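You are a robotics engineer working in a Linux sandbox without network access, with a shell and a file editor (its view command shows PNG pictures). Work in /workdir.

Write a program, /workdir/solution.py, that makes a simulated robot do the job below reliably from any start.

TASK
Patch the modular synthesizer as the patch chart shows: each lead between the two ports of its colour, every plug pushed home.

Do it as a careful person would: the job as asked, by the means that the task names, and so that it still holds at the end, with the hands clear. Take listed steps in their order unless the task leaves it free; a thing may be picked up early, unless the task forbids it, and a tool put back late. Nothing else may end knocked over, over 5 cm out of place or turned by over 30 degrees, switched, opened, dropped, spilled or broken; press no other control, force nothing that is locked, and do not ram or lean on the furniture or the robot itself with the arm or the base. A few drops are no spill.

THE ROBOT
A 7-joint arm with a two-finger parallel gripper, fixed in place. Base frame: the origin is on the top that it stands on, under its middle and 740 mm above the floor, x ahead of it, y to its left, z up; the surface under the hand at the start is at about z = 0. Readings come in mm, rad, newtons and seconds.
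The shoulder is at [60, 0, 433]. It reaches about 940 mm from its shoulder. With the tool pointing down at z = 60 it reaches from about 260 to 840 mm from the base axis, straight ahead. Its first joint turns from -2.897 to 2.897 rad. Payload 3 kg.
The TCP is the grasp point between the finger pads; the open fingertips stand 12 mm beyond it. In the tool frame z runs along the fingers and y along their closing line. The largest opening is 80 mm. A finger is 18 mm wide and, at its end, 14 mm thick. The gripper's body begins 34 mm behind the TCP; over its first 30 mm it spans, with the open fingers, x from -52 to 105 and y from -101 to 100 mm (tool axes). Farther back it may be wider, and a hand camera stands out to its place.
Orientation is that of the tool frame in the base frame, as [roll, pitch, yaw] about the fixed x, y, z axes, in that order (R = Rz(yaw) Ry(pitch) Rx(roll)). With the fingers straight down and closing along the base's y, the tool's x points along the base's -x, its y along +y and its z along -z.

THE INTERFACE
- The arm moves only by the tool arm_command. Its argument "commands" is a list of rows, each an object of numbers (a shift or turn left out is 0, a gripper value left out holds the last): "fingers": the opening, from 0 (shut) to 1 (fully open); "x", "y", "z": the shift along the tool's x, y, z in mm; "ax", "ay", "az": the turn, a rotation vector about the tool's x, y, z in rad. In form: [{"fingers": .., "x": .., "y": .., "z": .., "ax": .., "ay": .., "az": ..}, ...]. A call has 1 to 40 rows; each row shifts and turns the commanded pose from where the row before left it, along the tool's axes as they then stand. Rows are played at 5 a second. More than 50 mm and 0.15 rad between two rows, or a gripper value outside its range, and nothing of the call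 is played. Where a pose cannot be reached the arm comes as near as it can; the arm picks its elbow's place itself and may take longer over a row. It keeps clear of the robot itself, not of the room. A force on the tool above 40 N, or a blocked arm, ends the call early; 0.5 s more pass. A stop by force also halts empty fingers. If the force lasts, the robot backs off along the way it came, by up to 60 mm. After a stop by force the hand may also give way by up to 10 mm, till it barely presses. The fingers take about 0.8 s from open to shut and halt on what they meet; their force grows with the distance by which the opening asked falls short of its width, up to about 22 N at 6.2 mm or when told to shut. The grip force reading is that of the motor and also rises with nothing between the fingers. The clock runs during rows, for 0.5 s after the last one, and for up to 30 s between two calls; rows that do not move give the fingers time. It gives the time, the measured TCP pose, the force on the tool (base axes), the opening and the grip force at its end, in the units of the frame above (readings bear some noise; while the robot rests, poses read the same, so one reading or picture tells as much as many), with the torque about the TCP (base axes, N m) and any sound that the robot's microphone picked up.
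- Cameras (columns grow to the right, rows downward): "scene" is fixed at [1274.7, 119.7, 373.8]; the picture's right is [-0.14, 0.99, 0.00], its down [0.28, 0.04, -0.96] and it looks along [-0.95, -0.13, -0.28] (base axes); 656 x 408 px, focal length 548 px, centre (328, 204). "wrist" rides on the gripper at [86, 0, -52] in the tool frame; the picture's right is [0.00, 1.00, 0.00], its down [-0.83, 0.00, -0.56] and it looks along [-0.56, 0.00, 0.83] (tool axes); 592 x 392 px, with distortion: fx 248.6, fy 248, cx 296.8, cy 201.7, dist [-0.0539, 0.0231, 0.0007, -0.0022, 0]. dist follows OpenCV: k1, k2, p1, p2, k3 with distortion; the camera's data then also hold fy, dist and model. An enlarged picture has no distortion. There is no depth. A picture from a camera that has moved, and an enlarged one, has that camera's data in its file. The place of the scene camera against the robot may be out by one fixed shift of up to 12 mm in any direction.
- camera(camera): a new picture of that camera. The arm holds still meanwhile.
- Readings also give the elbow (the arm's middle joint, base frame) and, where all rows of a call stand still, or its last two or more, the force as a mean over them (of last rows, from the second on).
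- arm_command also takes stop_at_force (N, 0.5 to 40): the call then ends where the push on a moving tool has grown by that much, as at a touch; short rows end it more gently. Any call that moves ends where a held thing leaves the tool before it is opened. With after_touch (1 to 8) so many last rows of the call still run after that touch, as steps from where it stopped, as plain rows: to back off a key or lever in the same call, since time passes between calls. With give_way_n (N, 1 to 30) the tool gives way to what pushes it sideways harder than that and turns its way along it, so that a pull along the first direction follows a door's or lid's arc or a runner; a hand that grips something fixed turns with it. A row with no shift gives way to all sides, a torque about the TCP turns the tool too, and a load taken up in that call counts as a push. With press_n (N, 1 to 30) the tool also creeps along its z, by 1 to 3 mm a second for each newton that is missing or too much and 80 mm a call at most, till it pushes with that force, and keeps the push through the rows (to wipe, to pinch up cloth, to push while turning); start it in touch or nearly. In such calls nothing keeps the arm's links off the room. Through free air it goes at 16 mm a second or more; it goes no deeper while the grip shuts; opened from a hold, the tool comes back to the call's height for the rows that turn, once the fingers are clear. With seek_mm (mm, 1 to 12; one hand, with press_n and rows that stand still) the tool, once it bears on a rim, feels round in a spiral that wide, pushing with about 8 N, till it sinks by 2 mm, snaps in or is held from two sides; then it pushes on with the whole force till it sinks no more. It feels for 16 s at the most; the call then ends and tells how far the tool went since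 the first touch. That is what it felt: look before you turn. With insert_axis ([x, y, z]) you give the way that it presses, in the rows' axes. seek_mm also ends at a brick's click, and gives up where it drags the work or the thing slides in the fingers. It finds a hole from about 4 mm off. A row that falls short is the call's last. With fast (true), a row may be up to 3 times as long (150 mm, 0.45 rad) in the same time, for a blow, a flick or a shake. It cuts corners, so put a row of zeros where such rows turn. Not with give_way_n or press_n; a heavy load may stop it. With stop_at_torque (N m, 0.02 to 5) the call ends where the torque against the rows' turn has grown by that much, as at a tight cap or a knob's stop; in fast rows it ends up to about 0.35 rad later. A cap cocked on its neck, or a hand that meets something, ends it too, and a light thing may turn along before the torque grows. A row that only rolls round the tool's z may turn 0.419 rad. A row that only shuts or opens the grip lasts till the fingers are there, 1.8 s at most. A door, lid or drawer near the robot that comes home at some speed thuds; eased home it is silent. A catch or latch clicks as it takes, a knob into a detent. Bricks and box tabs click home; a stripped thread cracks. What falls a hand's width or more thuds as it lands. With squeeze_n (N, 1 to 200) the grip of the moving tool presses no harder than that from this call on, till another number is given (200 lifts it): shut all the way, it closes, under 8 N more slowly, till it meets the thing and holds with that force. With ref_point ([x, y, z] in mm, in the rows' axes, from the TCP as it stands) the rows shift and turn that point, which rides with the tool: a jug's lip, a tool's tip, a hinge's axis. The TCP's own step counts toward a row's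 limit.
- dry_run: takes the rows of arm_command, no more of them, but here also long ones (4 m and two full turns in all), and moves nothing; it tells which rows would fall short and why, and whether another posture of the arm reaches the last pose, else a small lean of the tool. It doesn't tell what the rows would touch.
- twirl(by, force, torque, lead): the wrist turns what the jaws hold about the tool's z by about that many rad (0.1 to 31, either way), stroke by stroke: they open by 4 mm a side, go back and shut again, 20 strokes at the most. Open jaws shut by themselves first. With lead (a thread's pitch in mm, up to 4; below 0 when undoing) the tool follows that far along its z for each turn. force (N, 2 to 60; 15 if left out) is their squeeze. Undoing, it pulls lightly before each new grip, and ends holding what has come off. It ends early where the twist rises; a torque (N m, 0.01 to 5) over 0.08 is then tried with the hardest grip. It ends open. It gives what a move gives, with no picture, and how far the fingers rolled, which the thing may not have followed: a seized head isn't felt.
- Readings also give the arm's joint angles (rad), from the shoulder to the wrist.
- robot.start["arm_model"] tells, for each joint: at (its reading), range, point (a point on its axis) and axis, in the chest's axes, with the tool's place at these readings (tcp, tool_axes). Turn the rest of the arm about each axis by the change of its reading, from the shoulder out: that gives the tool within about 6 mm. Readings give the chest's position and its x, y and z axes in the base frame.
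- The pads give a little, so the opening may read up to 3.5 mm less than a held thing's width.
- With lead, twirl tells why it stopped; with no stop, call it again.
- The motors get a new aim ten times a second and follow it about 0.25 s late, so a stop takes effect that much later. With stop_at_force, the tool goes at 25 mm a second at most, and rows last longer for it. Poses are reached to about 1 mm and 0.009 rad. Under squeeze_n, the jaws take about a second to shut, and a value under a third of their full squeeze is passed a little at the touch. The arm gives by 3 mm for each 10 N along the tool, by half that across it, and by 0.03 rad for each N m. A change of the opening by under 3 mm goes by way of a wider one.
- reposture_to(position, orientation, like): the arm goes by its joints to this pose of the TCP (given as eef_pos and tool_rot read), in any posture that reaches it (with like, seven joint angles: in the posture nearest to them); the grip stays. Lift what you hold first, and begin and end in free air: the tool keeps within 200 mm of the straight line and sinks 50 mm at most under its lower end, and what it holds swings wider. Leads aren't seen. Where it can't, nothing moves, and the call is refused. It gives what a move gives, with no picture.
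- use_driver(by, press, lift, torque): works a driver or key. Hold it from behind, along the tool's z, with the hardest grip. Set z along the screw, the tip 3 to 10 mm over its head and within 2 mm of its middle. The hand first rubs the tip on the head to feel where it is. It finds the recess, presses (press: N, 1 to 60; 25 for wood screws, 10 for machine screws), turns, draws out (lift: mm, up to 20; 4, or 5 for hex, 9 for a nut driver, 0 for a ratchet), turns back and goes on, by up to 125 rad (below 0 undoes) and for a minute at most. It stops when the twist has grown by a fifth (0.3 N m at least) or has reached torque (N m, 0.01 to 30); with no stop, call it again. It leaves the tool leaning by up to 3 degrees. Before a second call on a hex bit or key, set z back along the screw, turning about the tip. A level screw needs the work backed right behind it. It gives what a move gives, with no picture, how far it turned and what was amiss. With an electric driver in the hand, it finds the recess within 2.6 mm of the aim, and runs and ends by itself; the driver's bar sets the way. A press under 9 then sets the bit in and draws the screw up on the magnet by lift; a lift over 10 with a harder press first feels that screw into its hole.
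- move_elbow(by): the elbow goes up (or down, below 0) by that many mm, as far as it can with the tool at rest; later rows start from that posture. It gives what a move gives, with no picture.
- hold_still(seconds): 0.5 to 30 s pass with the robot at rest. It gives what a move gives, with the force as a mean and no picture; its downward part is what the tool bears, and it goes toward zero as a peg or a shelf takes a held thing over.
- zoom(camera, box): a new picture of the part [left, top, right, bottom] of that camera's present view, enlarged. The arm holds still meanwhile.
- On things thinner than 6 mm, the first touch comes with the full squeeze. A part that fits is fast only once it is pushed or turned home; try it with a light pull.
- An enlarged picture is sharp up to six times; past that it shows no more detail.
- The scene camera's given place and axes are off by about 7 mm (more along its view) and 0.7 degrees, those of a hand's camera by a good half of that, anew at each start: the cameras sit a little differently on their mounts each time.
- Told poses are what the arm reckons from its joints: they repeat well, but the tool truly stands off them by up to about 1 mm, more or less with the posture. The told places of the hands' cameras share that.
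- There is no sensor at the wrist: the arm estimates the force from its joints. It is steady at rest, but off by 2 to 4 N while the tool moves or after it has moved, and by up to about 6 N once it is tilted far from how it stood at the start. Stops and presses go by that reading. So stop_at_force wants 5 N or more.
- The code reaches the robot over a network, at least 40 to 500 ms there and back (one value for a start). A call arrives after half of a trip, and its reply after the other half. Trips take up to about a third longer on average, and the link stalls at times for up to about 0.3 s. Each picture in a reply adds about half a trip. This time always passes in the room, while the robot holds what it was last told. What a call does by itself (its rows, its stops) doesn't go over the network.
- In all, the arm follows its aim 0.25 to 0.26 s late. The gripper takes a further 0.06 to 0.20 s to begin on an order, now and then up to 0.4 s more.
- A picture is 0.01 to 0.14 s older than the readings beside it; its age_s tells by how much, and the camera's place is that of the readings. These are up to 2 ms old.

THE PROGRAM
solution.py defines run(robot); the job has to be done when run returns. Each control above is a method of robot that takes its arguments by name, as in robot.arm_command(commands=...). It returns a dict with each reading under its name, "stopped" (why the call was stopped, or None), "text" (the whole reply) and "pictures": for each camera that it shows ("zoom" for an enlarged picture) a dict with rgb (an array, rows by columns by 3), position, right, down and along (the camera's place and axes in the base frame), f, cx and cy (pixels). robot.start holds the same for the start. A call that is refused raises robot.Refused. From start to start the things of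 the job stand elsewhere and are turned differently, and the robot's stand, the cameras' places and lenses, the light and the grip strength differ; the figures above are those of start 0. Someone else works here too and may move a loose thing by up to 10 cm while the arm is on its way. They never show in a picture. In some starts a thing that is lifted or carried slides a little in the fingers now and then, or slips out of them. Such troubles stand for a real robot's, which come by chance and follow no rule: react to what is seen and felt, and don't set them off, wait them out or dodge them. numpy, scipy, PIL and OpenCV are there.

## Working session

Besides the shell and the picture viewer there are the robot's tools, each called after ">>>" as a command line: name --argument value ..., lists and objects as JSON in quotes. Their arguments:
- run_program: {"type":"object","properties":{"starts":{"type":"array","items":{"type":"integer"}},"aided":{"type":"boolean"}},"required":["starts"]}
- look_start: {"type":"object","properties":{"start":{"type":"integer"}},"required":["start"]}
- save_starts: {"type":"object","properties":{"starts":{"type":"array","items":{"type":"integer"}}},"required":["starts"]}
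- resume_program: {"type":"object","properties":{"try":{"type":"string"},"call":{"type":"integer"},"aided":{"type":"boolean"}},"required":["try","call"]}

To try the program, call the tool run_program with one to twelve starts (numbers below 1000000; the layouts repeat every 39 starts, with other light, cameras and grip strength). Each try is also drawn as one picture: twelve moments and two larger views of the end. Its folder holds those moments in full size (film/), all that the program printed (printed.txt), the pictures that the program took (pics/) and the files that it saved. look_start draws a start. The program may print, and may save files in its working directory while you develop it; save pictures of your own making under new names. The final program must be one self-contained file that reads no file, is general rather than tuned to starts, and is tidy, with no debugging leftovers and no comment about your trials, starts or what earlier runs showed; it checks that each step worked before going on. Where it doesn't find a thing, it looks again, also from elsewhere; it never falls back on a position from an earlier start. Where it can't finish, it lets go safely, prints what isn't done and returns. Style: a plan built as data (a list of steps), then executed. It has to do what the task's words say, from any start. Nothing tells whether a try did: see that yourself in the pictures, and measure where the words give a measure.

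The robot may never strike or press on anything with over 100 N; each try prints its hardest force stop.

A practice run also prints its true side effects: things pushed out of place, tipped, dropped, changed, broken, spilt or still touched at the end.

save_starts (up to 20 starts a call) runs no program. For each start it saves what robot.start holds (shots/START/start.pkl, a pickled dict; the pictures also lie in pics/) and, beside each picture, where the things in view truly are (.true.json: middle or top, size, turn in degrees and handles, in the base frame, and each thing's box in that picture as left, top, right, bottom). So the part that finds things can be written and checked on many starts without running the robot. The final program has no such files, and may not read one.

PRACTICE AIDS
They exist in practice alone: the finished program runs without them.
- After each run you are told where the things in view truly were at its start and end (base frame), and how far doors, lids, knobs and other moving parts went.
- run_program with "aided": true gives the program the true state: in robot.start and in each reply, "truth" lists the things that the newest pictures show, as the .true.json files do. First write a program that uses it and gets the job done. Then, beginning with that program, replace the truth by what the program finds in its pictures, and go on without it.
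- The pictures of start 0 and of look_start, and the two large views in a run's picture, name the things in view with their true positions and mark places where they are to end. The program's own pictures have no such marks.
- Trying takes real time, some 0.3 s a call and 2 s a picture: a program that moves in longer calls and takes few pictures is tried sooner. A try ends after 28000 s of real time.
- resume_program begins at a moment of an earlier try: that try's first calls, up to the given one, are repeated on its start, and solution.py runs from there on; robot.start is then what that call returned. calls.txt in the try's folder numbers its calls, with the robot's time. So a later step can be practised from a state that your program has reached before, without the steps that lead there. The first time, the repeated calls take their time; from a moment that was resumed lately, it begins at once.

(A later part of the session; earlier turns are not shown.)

```bash
cd /workdir; cat src/c_plugs.py src/d_arm.py
```

```text
# ---------------------------------------------------------------- plugs

class Silhouette:
    """One colour's patches in one view."""

    def __init__(self, view, colour, gains):
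        self.view = view
        doubled = cv2.resize(view.rgb, None, fx=2, fy=2, interpolation=cv2.INTER_CUBIC)
        field = colour_field(doubled, colour, gains, (view.focal[0] / 10) ** 2)
        self.field = cv2.GaussianBlur(field, (0, 0), 0.8) / 2

    def inset(self, points):
        """How far inside the patches the points appear, in mm at their own distance."""
        pixels, depth = self.view.project(points)
        spots = np.moveaxis(pixels[..., ::-1] * 2 + 0.5, -1, 0)
        return map_coordinates(self.field, spots, order=1, mode="nearest") * depth / self.view.focal[0]

    def seen_inset(self, points):
        """The same, but not a number where the view doesn't show the points."""
        return np.where(self.view.shows(self.view.project(points)[0]), self.inset(points), np.nan)

    def sight_lines(self, spots, step):
        """For each of these places in the field, a row of points along its ray."""
        return self.view.pose.at + self.view.rays((spots - 0.5) / 2)[:, None] * np.arange(60, 500, step)[:, None]


def find_cable(silhouettes, wanted):
    """Points on the lead: where the middle of a thin patch in one view falls on such patches in the others."""
    found = [np.zeros((0, 3))]
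    for silhouette in silhouettes:
        field = silhouette.field
        spots = np.argwhere((field > 0.2) & (field < 12) & (field > cv2.dilate(field, np.ones((3, 3))) - 0.2))
        if len(spots):
            spots = spots[np.unique(spots // 10, axis=0, return_index=True)[1]]
            points = silhouette.sight_lines(spots[::1 + len(spots) // 400, ::-1], 2)
            insets = np.array([other.seen_inset(points) for other in silhouettes])
            hits, misses = ((insets > -0.3) & (insets < 7)).sum(0), (insets < -1).sum(0)
            score = (hits - misses + np.nansum(np.clip(insets, -1, 2), 0) / 100) * (wanted(points) & (hits >= 3 + misses))
            found.append(points[np.arange(len(points)), score.argmax(1)][score.max(1) > 0])
    points = np.vstack(found)
    points = points[np.unique(points // 6, axis=0, return_index=True)[1]]
    return points[(distances(points, points) < 12).sum(1) > 2] if len(points) else points


def outline(plug, eye):
    """Points on the plug's outline as seen from `eye`, and which of them aren't hidden by the barrel."""
    sight = eye - middle_of(plug)
    facing = unit(sight) @ plug.axis
    across = sight - plug.axis * (sight @ plug.axis)
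    near = unit(across)
    side = np.cross(plug.axis, near)
    back = np.r_[np.linspace(1.5, BARREL_LENGTH - 2, 8), BARREL_LENGTH + np.array([3, 5.5, 8])]
    radius = np.where(back < BARREL_LENGTH, BARREL_RADIUS, np.interp(back, [BARREL_LENGTH, BODY_LENGTH], RELIEF_RADII))
    lean = np.minimum(radius / np.linalg.norm(across), 0.9)
    middles = plug.front - np.outer(back, plug.axis) + np.outer(radius * lean, near)
    widths = np.outer(radius * np.sqrt(1 - lean ** 2), side)
    bulge = -np.sign((eye - plug.front) @ plug.axis)
    rim = [plug.front + BARREL_RADIUS * (bulge * np.cos(a) * near + np.sin(a) * side)
           for a in (-0.9, -0.7, -0.5, 0.5, 0.7, 0.9)]
    clear = (back < BARREL_LENGTH) | ((back - BARREL_LENGTH) * np.sqrt(1 - facing ** 2) > 4.5 * abs(facing) + 1)
    return np.vstack([middles + widths, middles - widths, rim]), np.r_[clear, clear, [True] * len(rim)]


def nudged(plug, x):
    """The plug shifted by x[:3] and turned about its middle by x[3:6]."""
    axis = turn(x[3:6]) @ plug.axis
    return Plug(middle_of(plug) + x[:3] + axis * BARREL_LENGTH / 2, axis)


def fit_plug(silhouettes, plug):
    """Fit the plug's outline to the views. Also gives the share of the outline that matches in each."""
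    def errors(guess):
        result = []
        for silhouette in silhouettes:
            points, clear = outline(guess, silhouette.view.pose.at)
            result.append(np.where(clear, silhouette.seen_inset(points), np.nan))
        return np.array(result)

    def misfit(x):
        return np.r_[np.nan_to_num(errors(nudged(plug, x)) - x[6]).ravel(), x[:3] / 30, x[3:6] / 2, x[6] * 3]

    x = np.zeros(7)
    for scale in (1.5, 0.4):
        x = least_squares(misfit, x + 1e-3, loss="cauchy", f_scale=scale, x_scale=[1] * 3 + [0.07] * 3 + [1],
                          max_nfev=25).x
    error = np.abs(errors(nudged(plug, x)) - x[6])
    return nudged(plug, x), (error < 0.9).sum(1) / np.maximum(np.isfinite(error).sum(1), 15)


def sphere_directions(count):
    k = np.arange(count) + 0.5
    z = 1 - 2 * k / count
    return np.column_stack([np.sqrt(1 - z * z) * np.cos(2.39996 * k), np.sqrt(1 - z * z) * np.sin(2.39996 * k), z])


def thickness_at(points, silhouettes):
    """How many views show each point, and its least and greatest inset; of several views, one may mislead."""
    insets = np.sort([silhouette.seen_inset(points) for silhouette in silhouettes], axis=0)
    count = np.isfinite(insets).sum(0)
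    greatest = np.take_along_axis(insets, np.maximum(count - 2, 0)[None], 0)[0]
    return count, np.where(count > 3, insets[1], insets[0]), greatest


def profile_misfit(fronts, axes, silhouettes):
    """How far the thickness along each of these plugs is from a plug's, with nothing ahead and the cable behind."""
    backs = np.array([-6, -3, 0, 3, 7, 13, 19, 23, 30, 35, 42])
    profile = np.array([-3, -3, 0, 2.7, 4.7, 4.7, 4.7, 4.7, 3, 2.4, 1.7])
    count, least, _ = thickness_at(fronts[..., None, :] - axes[..., None, :] * backs[:, None], silhouettes)
    return np.where(count > 1, np.abs(np.clip(least, -3, 4.7) - profile), 2.5).sum(-1)


def plug_at(seed, silhouettes, wanted):
    """The plug that fits best round this point, if any fits well."""
    axes = sphere_directions(600)
    fronts = seed + axes[:, None] * np.arange(4, 24, 3)[:, None]
    misfits, fits = profile_misfit(fronts, axes[:, None], silhouettes), []
    while len(fits) < 4 and misfits.min() < 20:
        a, s = np.unravel_index(np.argmin(misfits), misfits.shape)
        plug, shares = fit_plug(silhouettes, Plug(fronts[a, s], axes[a]))
        misfit = profile_misfit(*plug, silhouettes)
        trace("  cand", seed, plug.front, plug.axis, shares, misfits[a, s], misfit)  #DEV
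        sound = np.sort(shares)[-3:].mean() > 0.7 and misfit < 18 and wanted(plug.front - np.outer([-8, 0, BARREL_LENGTH], plug.axis)).all()
        fits.append(((shares.mean() - misfit / 40) * sound, plug))
        misfits[axes @ axes[a] > 0.88] = np.inf
    score, plug = max(fits, key=lambda fit: fit[0], default=(0, None))
    return plug if score > 0 else None


def find_plugs(silhouettes, wanted):
    """The plugs that the views agree on, among the places for which `wanted` holds."""
    seeds = []
    for silhouette in silhouettes:
        spots = peaks(silhouette.field, 1.8, 10)
        if len(spots):
            points = silhouette.sight_lines(spots, 1.5)
            count, least, greatest = thickness_at(points, silhouettes)
            thick = np.where(wanted(points) & (count > 2) & (greatest < BARREL_RADIUS + 2.5), least, -9)
            seeds += [(t.max(), p[np.argmax(t)]) for t, p in zip(thick, points) if t.max() > 3]
    plugs, tried = [], []
    for _, seed in sorted(seeds, key=lambda item: -item[0]):
        middles = [middle_of(plug) for plug in plugs]
        if len(tried) < 25 and distances(tried, seed).min(initial=99) > 9 and distances(middles, seed).min(initial=99) > 18:
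            tried.append(seed)
            plug = plug_at(seed, silhouettes, wanted)
            if plug and distances(middles, middle_of(plug)).min(initial=99) > 9:
                plugs.append(plug)
    return plugs


def rise_in(silhouettes, jack):
    """How far above home a plug stands in the jack: infinite if there is none, and None if the views don't tell."""
    insets = np.array([silhouette.seen_inset(jack + UP * np.array([[15], [20], [24]])).max() for silhouette in silhouettes])
    if (insets < 0).sum() >= 3 and not (insets > 2.5).sum() >= 2:
        return np.inf
    showing = [silhouette for silhouette, inset in zip(silhouettes, insets) if inset > 2.5]
    if len(showing) < 2:
        return None
    plug, shares = max((fit_plug(showing, Plug(jack + UP * rise, -UP)) for rise in (0, 6)), key=lambda fit: fit[1].sum())
    trace("  rise", plug.front - jack, plug.axis, shares)  #DEV
    upright = np.linalg.norm((middle_of(plug) - jack)[:2]) < 3.5 and plug.axis[2] < -0.95
    rise = (plug.front - jack)[2]
    # A cable across the plug's foot makes it look raised; one view of the foot settles that.
    foot = np.nanmax([silhouette.seen_inset(jack + unit((silhouette.view.pose.at - jack) * [1, 1, 0]) * 4.6 + UP * [[2.5]])[0]
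                      for silhouette in silhouettes] + [-1])
    return rise if upright and np.sort(shares)[-2] > 0.65 and (rise < 2.5 or foot < 0) else None


def plug_edges(plug, eye):
    """Points on the edges of a plug that lies in the xz plane, their outward directions and their weights."""
    sight = unit(eye - middle_of(plug))
    facing, near = sight @ plug.axis, unit((sight - plug.axis * (sight @ plug.axis)) * [1, 0, 1])
    hidden = BARREL_RADIUS * abs(facing) / np.sqrt(1 - facing ** 2)
    sides = [(along, BARREL_RADIUS) for along in np.linspace(-1.5, 2 - BARREL_LENGTH, 8)]
    sides += [(along, TIP_RADIUS) for along in (2, 5, 8, 11) if facing > 0 or along > hidden + 1]
    sides += [(-BARREL_LENGTH - back, np.interp(back, [0, BODY_LENGTH - BARREL_LENGTH], RELIEF_RADII))
              for back in (2, 5, 8) if facing < 0 or back > hidden + 1]
    edges = [([along, 0, side * radius], [0, 0, side], 0.6) for along, radius in sides for side in (-1, 1)]
    if facing > 0 or TIP_LENGTH > hidden + 3:
        edges.append(([TIP_LENGTH, 0, 0], [1, 0, 0], 2))
    # Where the front face shows, its far rim is the outline and its near rim a faint extra edge.
    face = unit(eye - plug.front) @ plug.axis
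    extra = np.interp(face, [0.12, 0.25], [0, 0.7])
    for along, half, weight in ((-BARREL_LENGTH, 1, 1), (0, -1 if face > 0 else 1, 1), (0, 1, extra)):
        for angle in np.linspace(-1.05, 1.05, 7) if half > 0 else (-1.1, -0.8, -0.55, -0.45, 0.55, 0.8, 1.1):
            rim = np.array([0, half * np.cos(angle), np.sin(angle)])
            edges.append((rim * BARREL_RADIUS + [along, 0, 0], [half * np.sqrt(1 - facing ** 2), *(-half * facing * rim[1:])], weight))
    points, normals, weights = (np.array(column, float) for column in zip(*edges))
    axes = np.array([plug.axis, near, [0, 1, 0]])
    return plug.front + points @ axes, normals @ axes, weights / (weights.sum() - 4 * extra)


def fit_held(view, hand, held, pressed):
    """The plug between the fingers, in the tool frame, and how well the picture's edges bear it out."""
    eye, logs = hand.local(view.pose.at), np.log(view.rgb.astype(np.float32) + 12)
    near = unit((eye - held.front - held.axis * ((eye - held.front) @ held.axis)) * [1, 0, 1])
    axes = np.array([held.axis, near, [0, 1, 0]])
    # A shift towards the camera barely shows, so it has to be well borne out.
    leeway = np.array([4, 1.2, 1.2] if held.axis[0] > 0 else [0.6, 3, 1.2])

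    def turned(angle):
        axis = held.axis * np.cos(angle) + near * np.sin(angle)
        return Plug(held.front + (axis - held.axis) * GRIP_SPOT, axis)

    def best_shift(angle, shifts, image, width):
        points, normals, weights = plug_edges(turned(angle), eye)
        pixels = [view.project(hand.place(points + normals * side * width + (shifts @ axes)[:, None]))[0].astype(np.float32) for side in (-1, 1)]
        inner, outer = (cv2.remap(image, p[..., 0], p[..., 1], cv2.INTER_LINEAR, borderMode=cv2.BORDER_REPLICATE) for p in pixels)
        contrast = np.linalg.norm(inner - outer, axis=-1)
        oddness = np.hypot(np.linalg.norm(shifts / leeway, axis=1), np.hypot(0.3, min(angle / 0.1, 2.5)))
        scores = (contrast / (contrast + 0.35)) @ weights - (0.02 if pressed else 0.04) * oddness
        return scores.max(), angle, shifts[np.argmax(scores)]

    angle, shift = 0.3 * (held.axis[0] > 0), np.zeros(3)
    for spans, counts, blur, width in (((0.6, 9, 6, 1.2), (21, 23, 15, 5), 2.0, 0.55), ((0.08, 1.2, 1.2, 0.4), (9, 9, 9, 5), 1.2, 0.3),
                                       ((0.03, 0.4, 0.5, 0.12), (9, 9, 9, 5), 1.0, 0.2)):
        turns, *steps = (np.linspace(-span, span, count) for span, count in zip(spans, counts))
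        shifts, image = shift + np.array(list(itertools.product(*steps))), cv2.GaussianBlur(logs, (0, 0), blur)
        score, angle, shift = max((best_shift(angle + by, shifts, image, width) for by in turns), key=lambda fit: fit[0])
    trace("held", shift, np.degrees(angle), score)  #DEV
    global _edges; _edges = view.project(hand.place(plug_edges(turned(angle), eye)[0] + shift @ axes))[0]  #DEV
    trust = 1 - 0.65 * np.exp(-((shift[1] + angle * (GRIP_SPOT + TIP_LENGTH)) / 4) ** 2)  # small ones are mostly noise
    plug = turned(angle * trust)
    return Plug(plug.front + shift * [1, trust, 0] @ axes, plug.axis), score


# ---------------------------------------------------------------- the arm

def hand_axes(heading, tilt):
    """The camera's side of the hand faces `heading`; `tilt` swings the fingers from straight down to that side."""
    return axes_from(level(heading) * np.sin(tilt) - UP * np.cos(tilt), level(heading) * np.cos(tilt) + UP * np.sin(tilt))


def heading_of(hand):
    return azimuth(hand.axes[:, 1]) + np.pi / 2


def tilt_of(hand):
    return np.arctan2(hand.axes[:, 2] @ level(heading_of(hand)), -hand.axes[2, 2])


def hub_for(hand, swing=0.0, tilted=False):
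    """A pose above this one and above everything on the table, where the arm is at ease."""
    axes = hand_axes(heading_of(hand) + swing, np.clip(tilt_of(hand), -0.85, 0.85) if tilted else 0)
    wrist = (hand.at - axes[:, 2] * WRIST_LENGTH) * [1, 1, 0]
    outwards = np.clip(np.linalg.norm(wrist), 400, 660) - np.linalg.norm(wrist)
    return Pose(hand.at + unit(wrist) * outwards, axes).at_height(HUB_HEIGHT)


def hubs_for(hand):
    """Hubs with their costs; the others are for when the wrist can't reach the first."""
    return [(abs(swing) / 2 + tilted / 4, hub_for(hand, swing, tilted)) for swing in (0, -0.8, 0.8) for tilted in (False, True)]


def poses_along(path, step):
    """Even steps from the path's first pose through the others, the first left out."""
    poses = []
    for start, goal in zip(path, path[1:]):
        swing = turn_of(goal.axes @ start.axes.T)
        count = np.ceil(max(np.linalg.norm(goal.at - start.at) / step, np.linalg.norm(swing) / min(0.14, step / 180), 1))
        poses += [between(start, goal, share) for share in np.arange(1, count + 1) / count]
    return poses


def excess(amount, scale):
    """A cost that is 0 up to an amount of 0 and 1 at `scale`."""
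    return (np.maximum(amount, 0) / scale) ** 2


class Linkage:
    """The arm's joints. It works on many postures at once, one in each row."""

    # Balls round the links: a blend of upper arm, elbow, wrist and flange, shifts along the elbow's and the wrist's axis, a radius.
    BALLS = np.array([[1, 0, 0, 0, 0, 0, 70], [0, 1, 0, 0, -55, 0, 80], [0, 1, 0, 0, 55, 0, 80], [0, 0.7, 0.3, 0, 0, 0, 65],
                      [0, 0.45, 0.55, 0, 0, 45, 65], [0, 0.2, 0.8, 0, 0, 75, 50], [0, 0, 1, 0, 0, 75, 58], [0, 0, 1, 0, 0, 0, 58],
                      [0, 0, 0.5, 0.5, 0, 0, 60]])

    def __init__(self, start):
        model = {name: np.array(value) for name, value in start["arm_model"].items()}
        self.zero, self.limits, self.axes = model["at"], model["range"], model["axis"]
        self.limits[3, 0] = STRAIGHT_ELBOW
        self.points = model["point"] + start["chest position"]
        self.tool = Pose(model["tcp"] + start["chest position"], model["tool_axes"].T)
        self.skews = np.cross(np.eye(3), (self.axes / np.linalg.norm(self.axes, axis=1, keepdims=True))[:, None])

    def forward(self, joints):
        """The tool's place and axes, and each joint's point and axis."""
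        angles = (joints - self.zero)[..., None, None]
        turns = np.eye(3) + np.sin(angles) * self.skews + (1 - np.cos(angles)) * (self.skews @ self.skews)
        axes, shift = np.tile(np.eye(3), (len(joints), 1, 1)), np.zeros((len(joints), 3))
        points, directions = [], []
        for k in range(7):
            points.append(axes @ self.points[k] + shift)
            directions.append(axes @ self.axes[k])
            axes = axes @ turns[:, k]
            shift = points[-1] - axes @ self.points[k]
        return axes @ self.tool.at + shift, axes @ self.tool.axes, np.stack(points, 1), np.stack(directions, 1)

    def towards(self, joints, goal, most=np.inf):
        """The least change of the joints towards the goal, and how far off they were."""
        at, axes, points, directions = self.forward(joints)
        jacobian = np.concatenate([np.cross(directions, at[:, None] - points) / 300, directions], -1)
        swing = goal.axes @ axes.transpose(0, 2, 1)
        miss = np.column_stack([(goal.at - at) / 300, (swing - swing.transpose(0, 2, 1))[:, [2, 0, 1], [1, 2, 0]] / 2])
        size = np.linalg.norm(miss, axis=1)
        miss = miss * np.minimum(1, most / (size + 1e-9))[:, None]
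        weights = np.linalg.solve(jacobian.transpose(0, 2, 1) @ jacobian + 1e-4 * np.eye(6), miss[..., None])
        return joints + (jacobian @ weights)[..., 0], size

    def postures(self, goal):
        """Postures that reach the goal, with the elbow in various places."""
        joints = np.array([[azimuth(goal.at) + swing, lean, -swing, 2.1, 0, 1, wrist] for swing, lean, wrist in
                           itertools.product(np.linspace(-1.5, 1.5, 9), (-0.5, 0.2, 0.9), (-3, -0.8, 1.4))])
        for _ in range(25):
            joints, miss = self.towards(joints, goal, most=0.3)
        joints = joints[((self.forward(joints)[1] * goal.axes).sum((1, 2)) > 2.9) & (miss < 0.003)]
        flipped = joints * [1, -1, 1, 1, 1, 1, 1] + [np.pi, 0, np.pi, 0, 0, 0, 0]  # the same, with the shoulder turned round
        joints, distinct = wrapped(np.vstack([joints, flipped]), self.limits.mean(1) - np.pi), []
        for posture in joints[self.margins(joints) > 0.1]:
            if all(np.abs(posture - other).max() > 0.22 for other in distinct):
                distinct.append(posture)
        return np.reshape(distinct, (-1, 7))

    def margins(self, joints):
        return np.minimum(joints - self.limits[:, 0], self.limits[:, 1] - joints).min(-1)

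    def follow(self, joints, path):
        """The joints at each step of the path, as the arm would move them."""
        track = [joints]
        for pose in poses_along(path, 35):
            track.append(self.towards(track[-1], pose)[0])
        return np.array(track)

    def strain(self, track, room, from_here=False):
        """For each posture: about 0 where the track is easy, more near limits and obstacles, infinite past them.

        A track that begins where the arm stands may be as tight as it is there.
        """
        _, _, points, directions = self.forward(track.reshape(-1, 7))
        balls, radii = self.BALLS[:, :4] @ points[:, [2, 3, 5, 6]] + self.BALLS[:, 4:6] @ directions[:, [3, 5]], self.BALLS[:, 6]
        gaps = room.gaps(balls) - radii
        for side in (-75, 75):  # the shoulder's housing
            housing = self.points[0] + side * directions[:, None, 1]
            gaps[:, 5:] = np.minimum(gaps[:, 5:], np.linalg.norm(balls[:, 5:] - housing, axis=-1) - radii[5:] - 80)
        gaps, margins = gaps.min(1).reshape(track.shape[:2]), self.margins(track)
        gap, margin, jump = gaps.min(0), margins.min(0), np.abs(np.diff(track, axis=0)).max((0, 2))
        elbow = points[:, 3, 2].reshape(track.shape[:2]).min(0)
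        cost = excess(50 - gap, 25) + excess(0.35 - margin, 0.15) + excess(jump - 0.3, 0.15) + excess(700 - elbow, 200)
        clear = (gap > 5) | from_here & (gap > gaps[0] - 2)
        within = (margin > 0.06) | from_here & (margin > margins[0] - 0.01)
        return np.where(clear & within & (jump < 0.7), cost, np.inf)

    def strays(self, postures):
        """The joints on the way through these postures, and how far the tool is from a straight line at each."""
        track = np.vstack([np.linspace(a, b, 36 // (len(postures) - 1)) for a, b in zip(postures, postures[1:])])
        places = self.forward(track)[0]
        return track, places - np.linspace(places[0], places[-1], len(track))

    def ways_between(self, start, goal):
        """Lists of postures to stop at on the way from one to another: lest the tool swing far out, or the upper arm lean far back."""
        if np.linalg.norm(self.strays([start, goal])[1], axis=1).max() < 80:
            yield []
        else:
            even = np.linspace(start, goal, 4)[1:3].ravel()
            bounds = np.minimum(np.tile(self.limits[:, 0] + 0.1, 2), even - 0.01), np.maximum(np.tile(self.limits[:, 1] - 0.1, 2), even + 0.01)
            fit = least_squares(lambda x: np.r_[self.strays([start, x[:7], x[7:], goal])[1].ravel() / 200, x - even], even, bounds=bounds, max_nfev=12)
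            yield [fit.x[:7], fit.x[7:]]
        midway = (start + goal) / 2
        yield [midway - 0.7 * np.array([0, midway[1], 0, abs(midway[1]), 0, 0, 0])]


class Arm:
    """Moves, fingers and the wrist camera."""

    def __init__(self, robot):
        self.robot, self.state = robot, robot.start
        self.linkage = Linkage(robot.start)
        self.mount = self.pose.inverse() @ View(robot.start["pictures"]["wrist"]).told
        self.correction = np.zeros(6)
        self.pops = self.snaps = 0  # how often a plug was heard coming out or falling, and going home

    @property
    def pose(self):
        return Pose(np.array(self.state["eef_pos"], float), Rotation.from_euler("xyz", self.state["tool_rot"]).as_matrix())

    @property
    def joints(self):
        return np.array([self.state["joint angles"]], float)

    @property
    def opening(self):
        return self.state["gripper_width"]

    def heard(self, sound):
        return any("heard" in line and sound in line for line in self.state["text"].splitlines())

    def note(self, reply):
        """Keep the readings of a move; tells why it was stopped, if it was."""
        self.state = reply
        self.pops += self.heard("pop") or self.heard("thud")
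        self.snaps += self.heard("snap")
        return reply["stopped"]

    def command(self, rows, **options):
        return self.note(self.robot.arm_command(commands=rows, **options))

    def steer(self, goals, step, opening=None, **options):
        """Send the rows that lead through the goals; tells why they were stopped, if they were."""
        poses = [self.pose] + poses_along([self.pose, *goals], step)
        expected = self.linkage.follow(self.joints, [self.pose, *goals])[-1, 0]  #DEV
        moves = [a.inverse() @ b for a, b in zip(poses, poses[1:])]
        rows = [dict(zip(("x", "y", "z", "ax", "ay", "az"), map(float, np.r_[move.at, turn_of(move.axes)]))) for move in moves]
        if opening is not None:
            rows[0]["fingers"] = opening / 80
        for first in range(0, len(rows), 40):
            if self.command(rows[first:first + 40], **options):
                trace("STOP", self.state["stopped"][:90], self.pose.at, "left", goals[-1].at - self.pose.at, self.state["ft_force"])  #DEV
                return self.state["stopped"]
        trace("  move", goals[-1].at.round(), len(rows), "miss %.1f" % self.miss(goals[-1]), "F %.0f" % np.linalg.norm(self.state["ft_force"]), self.joints[0], "dq %.2f" % np.abs(expected - self.joints[0]).max())  #DEV
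        return None

    def miss(self, goal):
        offset = self.pose.inverse() @ goal
        return max(np.linalg.norm(offset.at), np.linalg.norm(turn_of(offset.axes)) * 100)

    def move(self, *goals, step=45, opening=None):
        stopped = self.steer(goals, step, opening)
        if not stopped and 3 < self.miss(goals[-1]) < 15:
            stopped = self.steer(goals[-1:], 10)
        if stopped or self.miss(goals[-1]) > 8:
            raise Setback(f"a move was stopped ({stopped})" if stopped else "a pose is out of reach")

    def feel(self, *goals, force, step=20):
        """Go slowly through the goals; tells whether nothing held the hand back by that force."""
        return not self.steer(goals, step, stop_at_force=force)

    def strain(self, path, room):
        """The strain of going through these poses from where the arm stands."""
        return self.linkage.strain(self.linkage.follow(self.joints, [self.pose, *path]), room, from_here=True)[0]

    def back_along(self, path):
        """Go back to the path's first pose from wherever on it the hand is."""
        nearest = np.argmin([np.linalg.norm(pose.at - self.pose.at) for pose in path])
        self.move(*path[nearest::-1], step=20)

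    def reposture(self, pose, like):
        """Go to the pose by the joints; tells whether the robot found a way."""
        try:
            stopped = self.note(self.robot.reposture_to(position=pose.at.tolist(), like=like.tolist(),
                                                        orientation=Rotation.from_matrix(pose.axes).as_euler("xyz").tolist()))
        except self.robot.Refused as why:  #DEV
            trace("  refused", self.joints[0], like, str(why)[:200])  #DEV
            return False  #DEV
        except self.robot.Refused:
            return False
        trace("  reposture", like, self.joints[0] - like, self.state["stopped"], self.pose.at - pose.at)  #DEV
        if stopped:
            raise Setback(f"a move was stopped ({stopped})")
        return True

    def prepare(self, first, rest, room):
        """Go to the hub that a path begins with, in the posture that makes the path easiest; tells whether there is one.

        The path comes in two parts: up to its hardest pose, and the rest.
        """
        linkage, hub, path = self.linkage, first[0], first + rest
        postures = linkage.follow(linkage.postures(first[-1]), first[::-1])[-1]
        strays = [np.linalg.norm(linkage.strays([self.joints[0], posture])[1], axis=1).max() for posture in postures]
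        costs = linkage.strain(linkage.follow(postures, path), room) + 0.7 + (np.minimum(strays, 200) / 120) ** 2
        trace("  prepare", self.strain(path, room), np.sort(costs)[:3], np.isfinite(costs).sum())  #DEV
        for k in np.argsort(costs)[:8]:
            if not costs[k] < self.strain(path, room):
                break
            for stops in linkage.ways_between(self.joints[0], postures[k]):
                track = linkage.strays([self.joints[0], *stops, postures[k]])[0]
                strain = linkage.strain(track[:, None], room, from_here=True)[0]
                poses = [Pose(*(part[0] for part in linkage.forward(stop[None])[:2])) for stop in stops]
                if (costs[k] + strain / 2 < self.strain(path, room) and all(pose.at[2] > ABOVE_LEADS + 40 for pose in poses)
                        and all(map(self.reposture, poses + [hub], stops + [postures[k]]))):
                    return True
        reachable = np.isfinite(self.strain(path, room))
        if reachable:
            self.move(hub)
        return reachable

    def fingers(self, opening):
        self.command([{"fingers": opening / 80}])

    def lean_down(self, *depths):
        """Shift the arm's aim down by each depth in turn."""
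        self.command([dict(zip("xyz", map(float, -self.pose.axes[2] * depth))) for depth in depths])

    def press_down(self, force, seek):
        """Creep straight down, feel that far round for a hole and push into it; tells whether it sank, and whether it snapped."""
        stopped = self.command([{}] * 3, press_n=force, seek_mm=seek, insert_axis=[float(v) for v in -self.pose.axes[2]])
        trace("press", force, seek, self.state["stopped"], [l for l in self.state["text"].split("\n") if "heard" in l or "touch" in l], self.opening, self.state["ft_force"])  #DEV
        snapped = self.heard("snap")
        if not stopped:  # the arm still pushes
            self.lean_down(-max(self.state["ft_force"][2], 0) / 4)
        return snapped or "sank" in (stopped or ""), snapped

    def looking(self, eye, heading, pitch=0.0):
        """The hand pose that puts the camera at `eye`, looking down or by `pitch` towards the heading."""
        along = self.mount.axes[:, 2]
        axes = hand_axes(heading, pitch - np.arctan2(along[0], along[2]))
        return Pose(np.asarray(eye, float) - axes @ self.mount.at, axes)

    def look(self):
        return View(self.robot.camera(camera="wrist")["pictures"]["wrist"], self.correction)

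    def look_between_fingers(self, spot):
        """An enlarged view of a tool-frame spot, and the hand's pose when it was taken."""
        lens = View(self.robot.start["pictures"]["wrist"])
        lens.pose = self.mount
        size = np.array(lens.rgb.shape[1::-1], float)
        half = size / 6.5
        middle = np.clip(lens.project(spot)[0], half, size - half)
        reply = self.robot.zoom(camera="wrist", box=[float(v) for v in np.r_[middle - half, middle + half]])
        view = View(reply["pictures"]["zoom"], self.correction)
        return view, view.told @ self.mount.inverse()
```

```bash
cd /workdir; cat src/e_plan.py
```

```text
# ---------------------------------------------------------------- room for the hand

def box_surface(low, high, spacing):
    ticks = [np.linspace(a, b, int(np.ceil((b - a) / spacing)) + 1) for a, b in zip(low, high)]
    points = np.array(list(itertools.product(*ticks)))
    return points[(np.isclose(points, low) | np.isclose(points, high)).any(1)]


def box_distance(points, low, high):
    low, high = np.asarray(low), np.asarray(high)
    beyond = [np.maximum(low[..., k] - points[..., k], points[..., k] - high[..., k]) for k in range(3)]
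    return np.sqrt(sum(np.maximum(b, 0) ** 2 for b in beyond)) + np.minimum(np.max(beyond, axis=0), 0)


def from_hands(points, hands, boxes):
    """For each pose of the hand, how far each point is from the nearest of these boxes on it."""
    local = np.array([hand.local(points) for hand in hands], np.float32)
    return np.min([box_distance(local, low, high) for low, high in boxes.astype(np.float32)], axis=0)


def brushing(cable, hands):
    """For each pose: about how many of the cable's points the hand touches or has between its fingers."""
    return np.clip(1 - from_hands(cable, hands, SPAN_BOXES) / 7, 0, 1.5).sum(1)


def beads(spots, height, radius):
    """Upright rods as balls: rows of x, y, z and radius."""
    return np.reshape([[*(spot + UP * z), radius] for spot in spots for z in np.linspace(0, height, 6)], (-1, 4))


BODY_POINTS = np.vstack([box_surface(low, high, 14 if high[2] > -100 else 45) for low, high in BODY_BOXES])
FINGER_POINTS = np.vstack([box_surface(low, high, 9) for low, high in FINGER_BOXES])


class Room:
    """What the hand and the arm have to keep clear of: blocks and rigid balls, and, if they can, cables."""

    def __init__(self, bench, panel, chart, floor, filled=(), cables=()):
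        self.bench, self.panel, base = bench, panel, Pose(np.zeros(3), np.eye(3))
        self.blocks = [(base, [-2000, -2000, -100], [2000, 2000, floor]), *((base, low, high) for low, high in STAND_BOXES)]
        self.blocks += [block for block in ((panel, CASE_LOW, CASE_HIGH), (bench, SHELF_LOW, SHELF_HIGH), (chart, CARD_LOW, CARD_HIGH))
                        if block[0]]
        self.cables = np.vstack([np.zeros((0, 3)), *cables])
        if panel:
            self.blocks += [(panel, low, high) for low, high in CHEEK_BOXES]
            self.jacks = [panel.place(jack_spot(port)) for port in filled]
            self.balls = np.vstack([beads(panel.place(knob_spots()), KNOB_HEIGHT - 6, KNOB_RADIUS),
                                    beads(self.jacks, BARREL_LENGTH - 3, BARREL_RADIUS), beads(self.jacks, BODY_LENGTH - 4, RELIEF_RADII[1])])

    def gaps(self, points):
        """The distance of each point from the nearest block."""
        return np.min([box_distance(frame.local(points), low, high) for frame, low, high in self.blocks], axis=0)

    def settled(self, plug):
        """The plug resting on what lies under it, if it was measured to do nearly that."""
        radii = np.array([TIP_RADIUS, BARREL_RADIUS, BARREL_RADIUS]) * np.linalg.norm(plug.axis[:2])
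        gap = self.gaps(plug.front - np.outer([-TIP_LENGTH, 0, BARREL_LENGTH], plug.axis) - np.outer(radii, UP)).min()
        return Plug(plug.front - UP * gap, plug.axis) if -4 < gap < 2.5 else plug

    def crowding(self, hands):
        """For each pose: 0 with ample room, more as it gets tight, infinite where the hand would touch a rigid thing."""
        fingers, body = (np.minimum(self.gaps(np.array([hand.place(points) for hand in hands])).min(1),
                                    (from_hands(self.balls[:, :3], hands, boxes) - self.balls[:, 3]).min(1))
                         for points, boxes in ((FINGER_POINTS, SPAN_BOXES[-1:]), (BODY_POINTS, BODY_BOXES)))
        cost = excess(14 - body, 5) + excess(5 - fingers, 5) + brushing(self.cables, hands) / 14
        return np.where((fingers > 0.5) & (body > 2), cost, np.inf)

    def crowding_along(self, path):
        return self.crowding([pose for pose in poses_along(path, 40) if pose.at[2] < 290] or path[-1:]).max()

    def snagging(self, tips):
        """The cost of an upright plug's tip going through these places, where it might hook a cable or pin it down."""
        swept = np.vstack([np.linspace(start, end, 12) for start, end in zip(tips, tips[1:])])
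        near = self.cables[np.linalg.norm(self.cables - tips[-1], axis=1) < 130]
        return np.clip(1.5 - distances(near, swept + UP * TIP_LENGTH / 2).min(1) / 10, 0, 1).sum() / 1.5


# ---------------------------------------------------------------- grips and routes

Grip = namedtuple("Grip", "cost plug hand held")
Route = namedtuple("Route", "grip side descent lift carry leaving")

# Angles in degrees between plug and fingers, with their costs. Above 0 the tip points to the camera's side.
SLANTS = {36: 0.4, 40: 0.1, 43: 0, 48: 0.1, 54: 0.4, 60: 1, -45: 3, -54: 2.7, -62: 2.4, -72: 2, -84: 2}
# Angles in degrees from the synthesizer's front at which a lead's free end may be laid, with their costs.
TRAILS = {0: 0, -15: 0.3, 15: 0.3, -30: 0.8, 30: 0.8, -45: 1.8, 45: 1.8, -60: 3, 60: 3, -80: 5}
# Heights of the tip as it arrives above the jack, with their costs: over the cables, or under them.
ARRIVALS = {25: 0, 7: 0.6, 70: 0.8}


def held_plug(slant, depth):
    """A plug in the tool frame, at `slant` to the fingers, whose corner reaches `depth` past its axis."""
    axis = np.array([np.sin(abs(slant)), np.cos(slant)])
    point = FINGER_CORNER * [-1, 1] - depth * np.array([-axis[1], axis[0]])
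    enters, leaves = (-FINGER_CORNER[0] - point[0]) / axis[0], np.min((FINGER_CORNER - point) / axis)
    x, z = point + axis * ((enters + leaves) / 2 + GRIP_SPOT)
    return Plug(np.array([x * np.sign(slant), 0, z]), np.array([np.sin(slant), 0, np.cos(slant)]))


def hand_holding(held, plug, side):
    """The hand pose at which `held` coincides with `plug`, the hand leaning out to `side` of it."""
    return Pose(plug.front, axes_from(plug.axis, side)) @ Pose(held.front, axes_from(held.axis, -UP)).inverse()


def hand_over(held, spot, side):
    """The hand pose at which the held plug stands upright with its tip at the spot."""
    return hand_holding(held, Plug(spot + UP * TIP_LENGTH, -UP), side)


def before(hand, by):
    """The pose on the way down to a grip."""
    return hand.shifted(unit(UP - hand.axes[:, 2]) * by)


def grips_for(plug, cable, room, neighbours):
    """Ways to take hold of a loose plug: rolled round it, or askew, so that the pads turn it as they shut.

    A hand that pushes the plug's own cable moves the plug, so that costs as much as touching other leads.
    """
    upper, spot = unit(UP - plug.axis * plug.axis[2] + 1e-6), plug.front - plug.axis * GRIP_SPOT
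    if abs(plug.axis[2]) > 0.8:
        stances = [(roll, 0, 0) for roll in range(-180, 180, 20)]
    else:
        stances = [(roll, skew, (roll / 40) ** 2 + (skew / 14) ** 2) for roll in (0, -12, 12, -25, 25) for skew in (0, -12, 12, -22, 22)]
    cables = np.vstack([cable[np.linalg.norm(cable - spot, axis=1) > 28], room.cables[np.linalg.norm(room.cables - spot, axis=1) < 50]])
    barrels = np.reshape([other.front - other.axis * back for other in neighbours for back in range(2, 30, 5)], (-1, 3))
    depths, grips = np.array([10.5, 9, 7, 5.2, 4.2, 3.4]), []
    for (slant, penalty), (roll, skew, awkwardness) in itertools.product(SLANTS.items(), stances):
        axis = turn(upper * np.radians(skew)) @ plug.axis
        helds = [held_plug(np.radians(slant), depth) for depth in depths]
        hands = [hand_holding(held, Plug(spot + axis * GRIP_SPOT, axis), turn(axis * np.radians(roll)) @ upper) for held in helds]
        costs = room.crowding(hands) + (depths[0] - depths) / 5
        best = np.argmin(costs)
        descent = [before(hands[best], by) for by in (0, 12, 25, 45)]
        touching = brushing(cables, descent).max() + excess(BARREL_RADIUS + 2.5 - from_hands(barrels, descent, SPAN_BOXES).min(initial=99), 1)
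        grips.append(Grip(costs[best] + penalty + awkwardness + touching, plug, hands[best], helds[best]))
    return grips


def likeness(grip, routes):
    """About how many of the routes have this grip."""
    return sum(np.exp(-np.linalg.norm(grip.hand.axes - route.grip.hand.axes) / 0.5) for route in routes)


def swing_between(start, goal):
    return wrapped(heading_of(goal) - heading_of(start))


def arrivals(start, jack, direction, room):
    """The tip's last places on its way from `start`, coming in from that direction, with their costs."""
    for height, cost in ARRIVALS.items():
        tips = [jack + direction * 65 + UP * (height + 20), jack + direction * 30 + UP * (height + 3), jack + UP * height]
        yield cost + room.snagging([start, *tips, jack]), tips


def free_carries(grip, jack, side, room, partner):
    """Paths for a lead's first plug: set the hanging end down, then draw the plug to above the jack."""
    for (angle, cost), reach, swing in itertools.product(TRAILS.items(), (205, 170), (0, -0.6, 0.6, -1.2, 1.2)):
        trail, first_side = turn(UP * np.radians(angle)) @ -room.panel.axes[:, 1], turn(UP * swing) @ side
        if max(trail @ side, trail @ first_side) > 0.35 or not 290 < np.linalg.norm((jack + trail * 150)[:2]) < 740:
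            continue
        landing = jack + trail * reach
        start = landing + first_side * 55 - UP * (room.gaps(landing + UP * 20) - 20).clip(0, PANEL_HEIGHT - MAT_THICKNESS)
        crossed = distances(room.jacks, np.linspace(jack, landing, 12)).min(1)
        rest = room.panel.local(jack + trail * 135)
        cost += excess(45 - crossed, 22).sum() + (205 - reach) / 60 + abs(swing) * 0.7
        # The hand pushes the cable away from its own side; if that is to the back, the cable drags the free end along.
        cost += excess(trail @ side + 0.5, 0.4) + excess(-side @ room.panel.axes[:, 1], 0.2)
        # A cable that is bowed away from a partner jack in the row ahead would later flop over the jacks between them.
        bow = np.cross(trail, -side)[2] * np.sign((partner - jack) @ room.panel.axes[:, 0])
        cost += excess(0.3 - bow, 0.17) * ((jack - partner) @ room.panel.axes[:, 1] > ROW_PITCH / 2)
        cost += excess(MAT_FRONT + 45 - room.bench.local([landing, start])[:, 1].min(), 25)
        cost += excess(70 - box_distance(rest, CASE_LOW, CASE_HIGH), 15) if rest[1] < CASE_LOW[1] + 20 or abs(rest[0]) > 150 else 0
        for extra, tips in arrivals(start + UP * 120, jack, unit((start - jack) * [1, 1, 0]), room):
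            sides = [turn(UP * swing * share) @ side for share in (1, 1, 0.3, 0.1, 0)]
            yield cost + extra, list(zip([start + UP * 180, start + UP * 120, *tips], sides))


def tethered_carries(grip, jack, side, room, anchor):
    """Paths for a lead's second plug, within the cable's reach of the first."""
    forwards, start = -room.panel.axes[:, 1], tip_of(grip.plug)
    for swing, out, height in itertools.product((0, -0.9, 0.9), (0, 60), (50, 130)):
        direction = turn(UP * swing) @ side
        stage = jack + direction * 85 + forwards * out + UP * height
        span = np.linalg.norm(stage + UP * TIP_LENGTH - anchor)
        cost = abs(swing) / 3 + out / 100 + height / 200 + excess(span - 0.8 * CABLE_LENGTH, 15)
        cost += room.snagging([start + UP * 35, (start + stage) / 2 + UP * height / 2, stage])
        for extra, tips in arrivals(stage, jack, direction, room):
            yield cost + extra, [(tip, side) for tip in (stage, *tips)]


def ways_out(hand, room):
    """From a thing that was let go to a hub, with their costs; the hand turns only once it is above the leads."""
    back = hand.shifted(-hand.axes[:, 2] * 45)
    clears = ((0, hand.shifted(-hand.axes[:, 2] * 100)), (0.2, back.shifted(UP * 40)))
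    ways = [(cost + extra, [back, clear, clear.at_height(max(clear.at[2], ABOVE_LEADS)), hub])
            for (cost, hub), (extra, clear) in itertools.product(hubs_for(hand), clears)]
    return [(cost + room.crowding_along(way), way) for cost, way in ways]


def ways_in(hand, room):
    """From a hub down to a grip, with their costs; the last pose but one is for a last look at the plug."""
    near = before(hand, 70)
    ways = [(cost, [hub, Pose(near.at, between(near, hub).axes).at_height(max(near.at[2] + 20, 220)), near, hand])
            for cost, hub in hubs_for(hand)]
    descending = room.crowding([before(hand, by) for by in (12, 22, 35, 50)]).max()
    return [(cost + max(room.crowding_along(way[:3]), descending), way) for cost, way in ways]


class Planner:
    """A best-first search for the way to grip a plug and bring it to the jack.

    `partner` is the jack for the lead's other end, which is in if `tethered`; routes that are like the `failed` ones cost more.
    Each stage checks one more part of a route and yields what may follow, with the least that it can cost.
    The arm's joints are followed outwards from the seated plug, for each posture that reaches it.
    """

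    def __init__(self, linkage, room, jack, partner, tethered, failed):
        self.linkage, self.room, self.jack, self.partner, self.tethered, self.failed = linkage, room, jack, partner, tethered, failed
        self.sides = [turn(UP * angle) @ room.panel.axes[:, 1] for angle in np.radians(np.arange(0, 360, 10))]
        self.slants, self.crowdings, self.stances = set(), {}, {}

    def best_route(self, grips):
        order, queue = itertools.count(), []
        costs = [grip.cost + 5 * likeness(grip, self.failed) for grip in grips]
        found = [(cost, partial(self.take, cost, grip)) for grip, cost in zip(grips, costs)]
        for count in range(2500):
            for cost, stage in found:
                if np.isfinite(cost):
                    heapq.heappush(queue, (cost, next(order), stage))
            if not queue:
                break
            cost, _, stage = heapq.heappop(queue)
            if isinstance(stage, Route):
                trace("route", "slant %.0f" % np.degrees(np.arctan2(stage.grip.held.axis[0], stage.grip.held.axis[2])), "skew %.0f" % np.degrees(stage.grip.plug.axis @ stage.grip.hand.axes[:, 1]), "lean %.0f" % np.degrees(wrapped(azimuth(stage.side) - azimuth(self.room.panel.axes[:, 1]))), "cost %.1f grip %.1f" % (cost, stage.grip.cost), "n", count, "via", *[((p.place(tip_of(stage.grip.held)) - self.jack) @ self.room.panel.axes).round() for p in (stage.carry[-4], stage.carry[-2])])  #DEV
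                return stage
            found = stage()
        trace("route none", count, len(grips))  #DEV
        return None

    def strains(self, postures, path):
        track = self.linkage.follow(postures, path)
        return 0.6 * self.linkage.strain(track, self.room), track[-1]

    def take(self, cost, grip):
        """Check the way to the grip. A first plug needs only the best grip of each slant."""
        if tuple(grip.held.axis) in self.slants:
            return
        postures = self.linkage.postures(grip.hand)
        if len(postures):
            ways = [(extra + self.strains(postures, way[::-1])[0].min(), way) for extra, way in ways_in(grip.hand, self.room)]
            extra, descent = min(ways, key=lambda item: item[0])
            yield cost + extra, partial(self.lean, cost + extra, grip, descent)

    def lean(self, cost, grip, descent):
        """Choose the side that the hand leans to at the jack."""
        slant = tuple(grip.held.axis)
        if slant in self.slants:
            return
        if not self.tethered:
            self.slants.add(slant)
        hands = [hand_over(grip.held, self.jack - UP * TIP_LENGTH, side) for side in self.sides]
        if tuple(grip.held.front) not in self.crowdings:
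            self.crowdings[tuple(grip.held.front)] = self.room.crowding(hands)
        for side, seated, crowding in zip(self.sides, hands, self.crowdings[tuple(grip.held.front)]):
            total = cost + crowding + (swing_between(grip.hand, seated) / (1.2 if self.tethered else 4)) ** 2
            total += sum(1.5 * np.exp(-np.linalg.norm(side - route.side) / 0.4) for route in self.failed)
            yield total, partial(self.seat, total, Route(grip, side, descent, [], None, [seated]))

    def seat(self, cost, route):
        """Check the way out from the jack, and choose the carry."""
        (seated,), stance = route.leaving, tuple(np.r_[route.grip.held.axis, route.side])
        if stance not in self.stances:
            postures, ways = self.linkage.postures(seated), ways_out(seated, self.room)
            strains = np.array([extra + self.strains(postures, [seated] + way)[0] for extra, way in ways])
            easy = np.isfinite(strains).any(0)
            self.stances[stance] = postures[easy], strains.min(0)[easy], [ways[k][1] for k in strains.argmin(0)[easy]]
        postures, strains, exits = self.stances[stance]
        carries = (tethered_carries if self.tethered else free_carries)(route.grip, self.jack, route.side, self.room, self.partner)
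        for extra, places in sorted(carries, key=lambda carry: carry[0])[:12] if len(postures) else []:
            costs = cost + extra + strains
            yield costs.min(), partial(self.carry, costs, route, places, postures, exits)

    def carry(self, costs, route, places, postures, exits):
        """Check the carry, and choose the hub that the arm comes from."""
        hand, carry = route.grip.hand, [hand_over(route.grip.held, tip, side) for tip, side in places]
        if self.tethered:
            lifted = hand.shifted(UP * 35 + unit((self.partner - route.grip.plug.front) * [1, 1, 0] + 1e-6) * 8)
            carry = [lifted, between(lifted, carry[0]).at_height(max(carry[0].at[2], lifted.at[2]))] + carry
        crowding = self.room.crowding_along(carry)
        if not np.isfinite(crowding):
            return
        strains, postures = self.strains(postures, route.leaving + carry[::-1])
        costs = costs + crowding + strains / 2
        if not self.tethered:
            hub, above = route.descent[:2]
            lift = [hand.shifted(UP * 40), Pose(hand.at, above.axes).at_height(200), hub]
            starts = [(extra, [hub], route._replace(lift=lift, carry=[hub] + carry)) for extra, hub in hubs_for(carry[0])]
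        else:
            starts = [(0, route.descent, route._replace(carry=carry))]
            starts += [(0.5, way, route._replace(carry=carry, descent=way)) for _, way in ways_in(hand, self.room)]
        for extra, way, whole in starts:
            yield costs.min() + extra, partial(self.begin, costs + extra, whole, postures, exits, way + carry[:1])

    def begin(self, costs, route, postures, exits, way):
        """Check the way from the hub, and then the whole path forwards, as the joints don't quite retrace their track."""
        strains, postures = self.strains(postures, way[::-1])
        costs = costs + strains / 2
        for k in np.argsort(costs)[:3]:
            whole = route._replace(leaving=route.leaving + exits[k])
            path = (whole.carry if whole.lift else whole.descent + whole.carry) + whole.leaving
            if np.isfinite(costs[k]):
                yield costs[k] + excess(self.strains(postures[k:k + 1], path)[0][0] - 2, 1.5), whole


def lengths_along(cable, start):
    """About how much cable there is from `start` to each of its points."""
    spans = distances(np.vstack([start, cable]), np.vstack([start, cable]))
    lengths = dijkstra(np.where(spans < 28, spans, 0), indices=0)
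    return np.where(np.isfinite(lengths), lengths, spans[0])[1:]


def hand_down(spot, heading):
    """The hand pointing down; high up near the robot's base it leans outwards, or the elbow would fold too far."""
    lean = np.clip((400 - np.linalg.norm(spot[:2])) / 150, 0, 0.5) * np.clip((spot[2] - 75) / 30, 0, 1)
    return Pose(spot, turn(np.cross(UP, level(azimuth(spot))) * lean) @ hand_axes(heading, 0))


def pinches_for(cable, spot, room):
    """The cable's points, with a place and a heading to pinch it there, best first: near the spot, with room, where it runs level."""
    pinches = []
    for k in np.unique(cable // 14, axis=0, return_index=True)[1]:
        piece = cable[np.linalg.norm(cable - cable[k], axis=1) < 14]
        at, direction = piece.mean(0), np.linalg.svd(piece - piece.mean(0))[2][0]
        at = at + UP * max(FINGER_CORNER[1] + 6 - room.gaps(at + UP * 5), 0)
        cost = np.linalg.norm(at - spot) / 30 + 4 * abs(direction[2])
        for heading in azimuth(direction) + np.array([0, np.pi]) if distances(room.jacks, cable[k] - UP * 25).min(initial=99) > 35 else []:
            pinches.append((cost + room.crowding([hand_down(at, heading)])[0], k, at, heading))
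    return [pinch[1:] for pinch in sorted(pinches, key=lambda pinch: pinch[0]) if np.isfinite(pinch[0])]


def shifts_for(cable, spot, tops, wish, room):
    """Paths from a hub that pinch a lead near the spot and move it towards `wish`, as far as its slack from the `tops` allows.

    A lead with one plug in is swung round that plug, so that its free end points away from it.
    """
    slacks = [lengths_along(cable, top) for top in tops]
    for k, at, heading in pinches_for(cable, spot, room)[:20]:
        goal, swings = wish, [0]
        for top, slack in zip(tops, slacks):
            goal = top + (goal - top) * min(0.8 * slack[k] / np.linalg.norm(goal - top), 1)
        over = (at + goal) / 2 if tops else goal + room.panel.axes[:, 1] * 70
        if len(tops) == 1:
            near = np.linalg.norm(cable - cable[k], axis=1) < 20
            onwards = (slacks[0][near] - slacks[0][near].mean()) @ cable[near]
            swings = wrapped(azimuth(goal - tops[0]) - azimuth(onwards)) * np.array([0.9, 0.45])
            over = tops[0] + level(azimuth(over - tops[0])) * min(np.linalg.norm([at, goal] - tops[0], axis=1))
        height = max(at[2], goal[2], room.panel.at[2] + (50 if tops else 110))
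        for swing in swings:
            hand = hand_down(at, heading)
            path = [hub_for(hand), before(hand, 40), hand, hand_down(np.r_[at[:2], height], heading),
                    hand_down(np.r_[over[:2], height], heading + swing / 2), hand_down(goal, heading + swing)]
            if np.isfinite(room.crowding_along(path)):
                yield path
```

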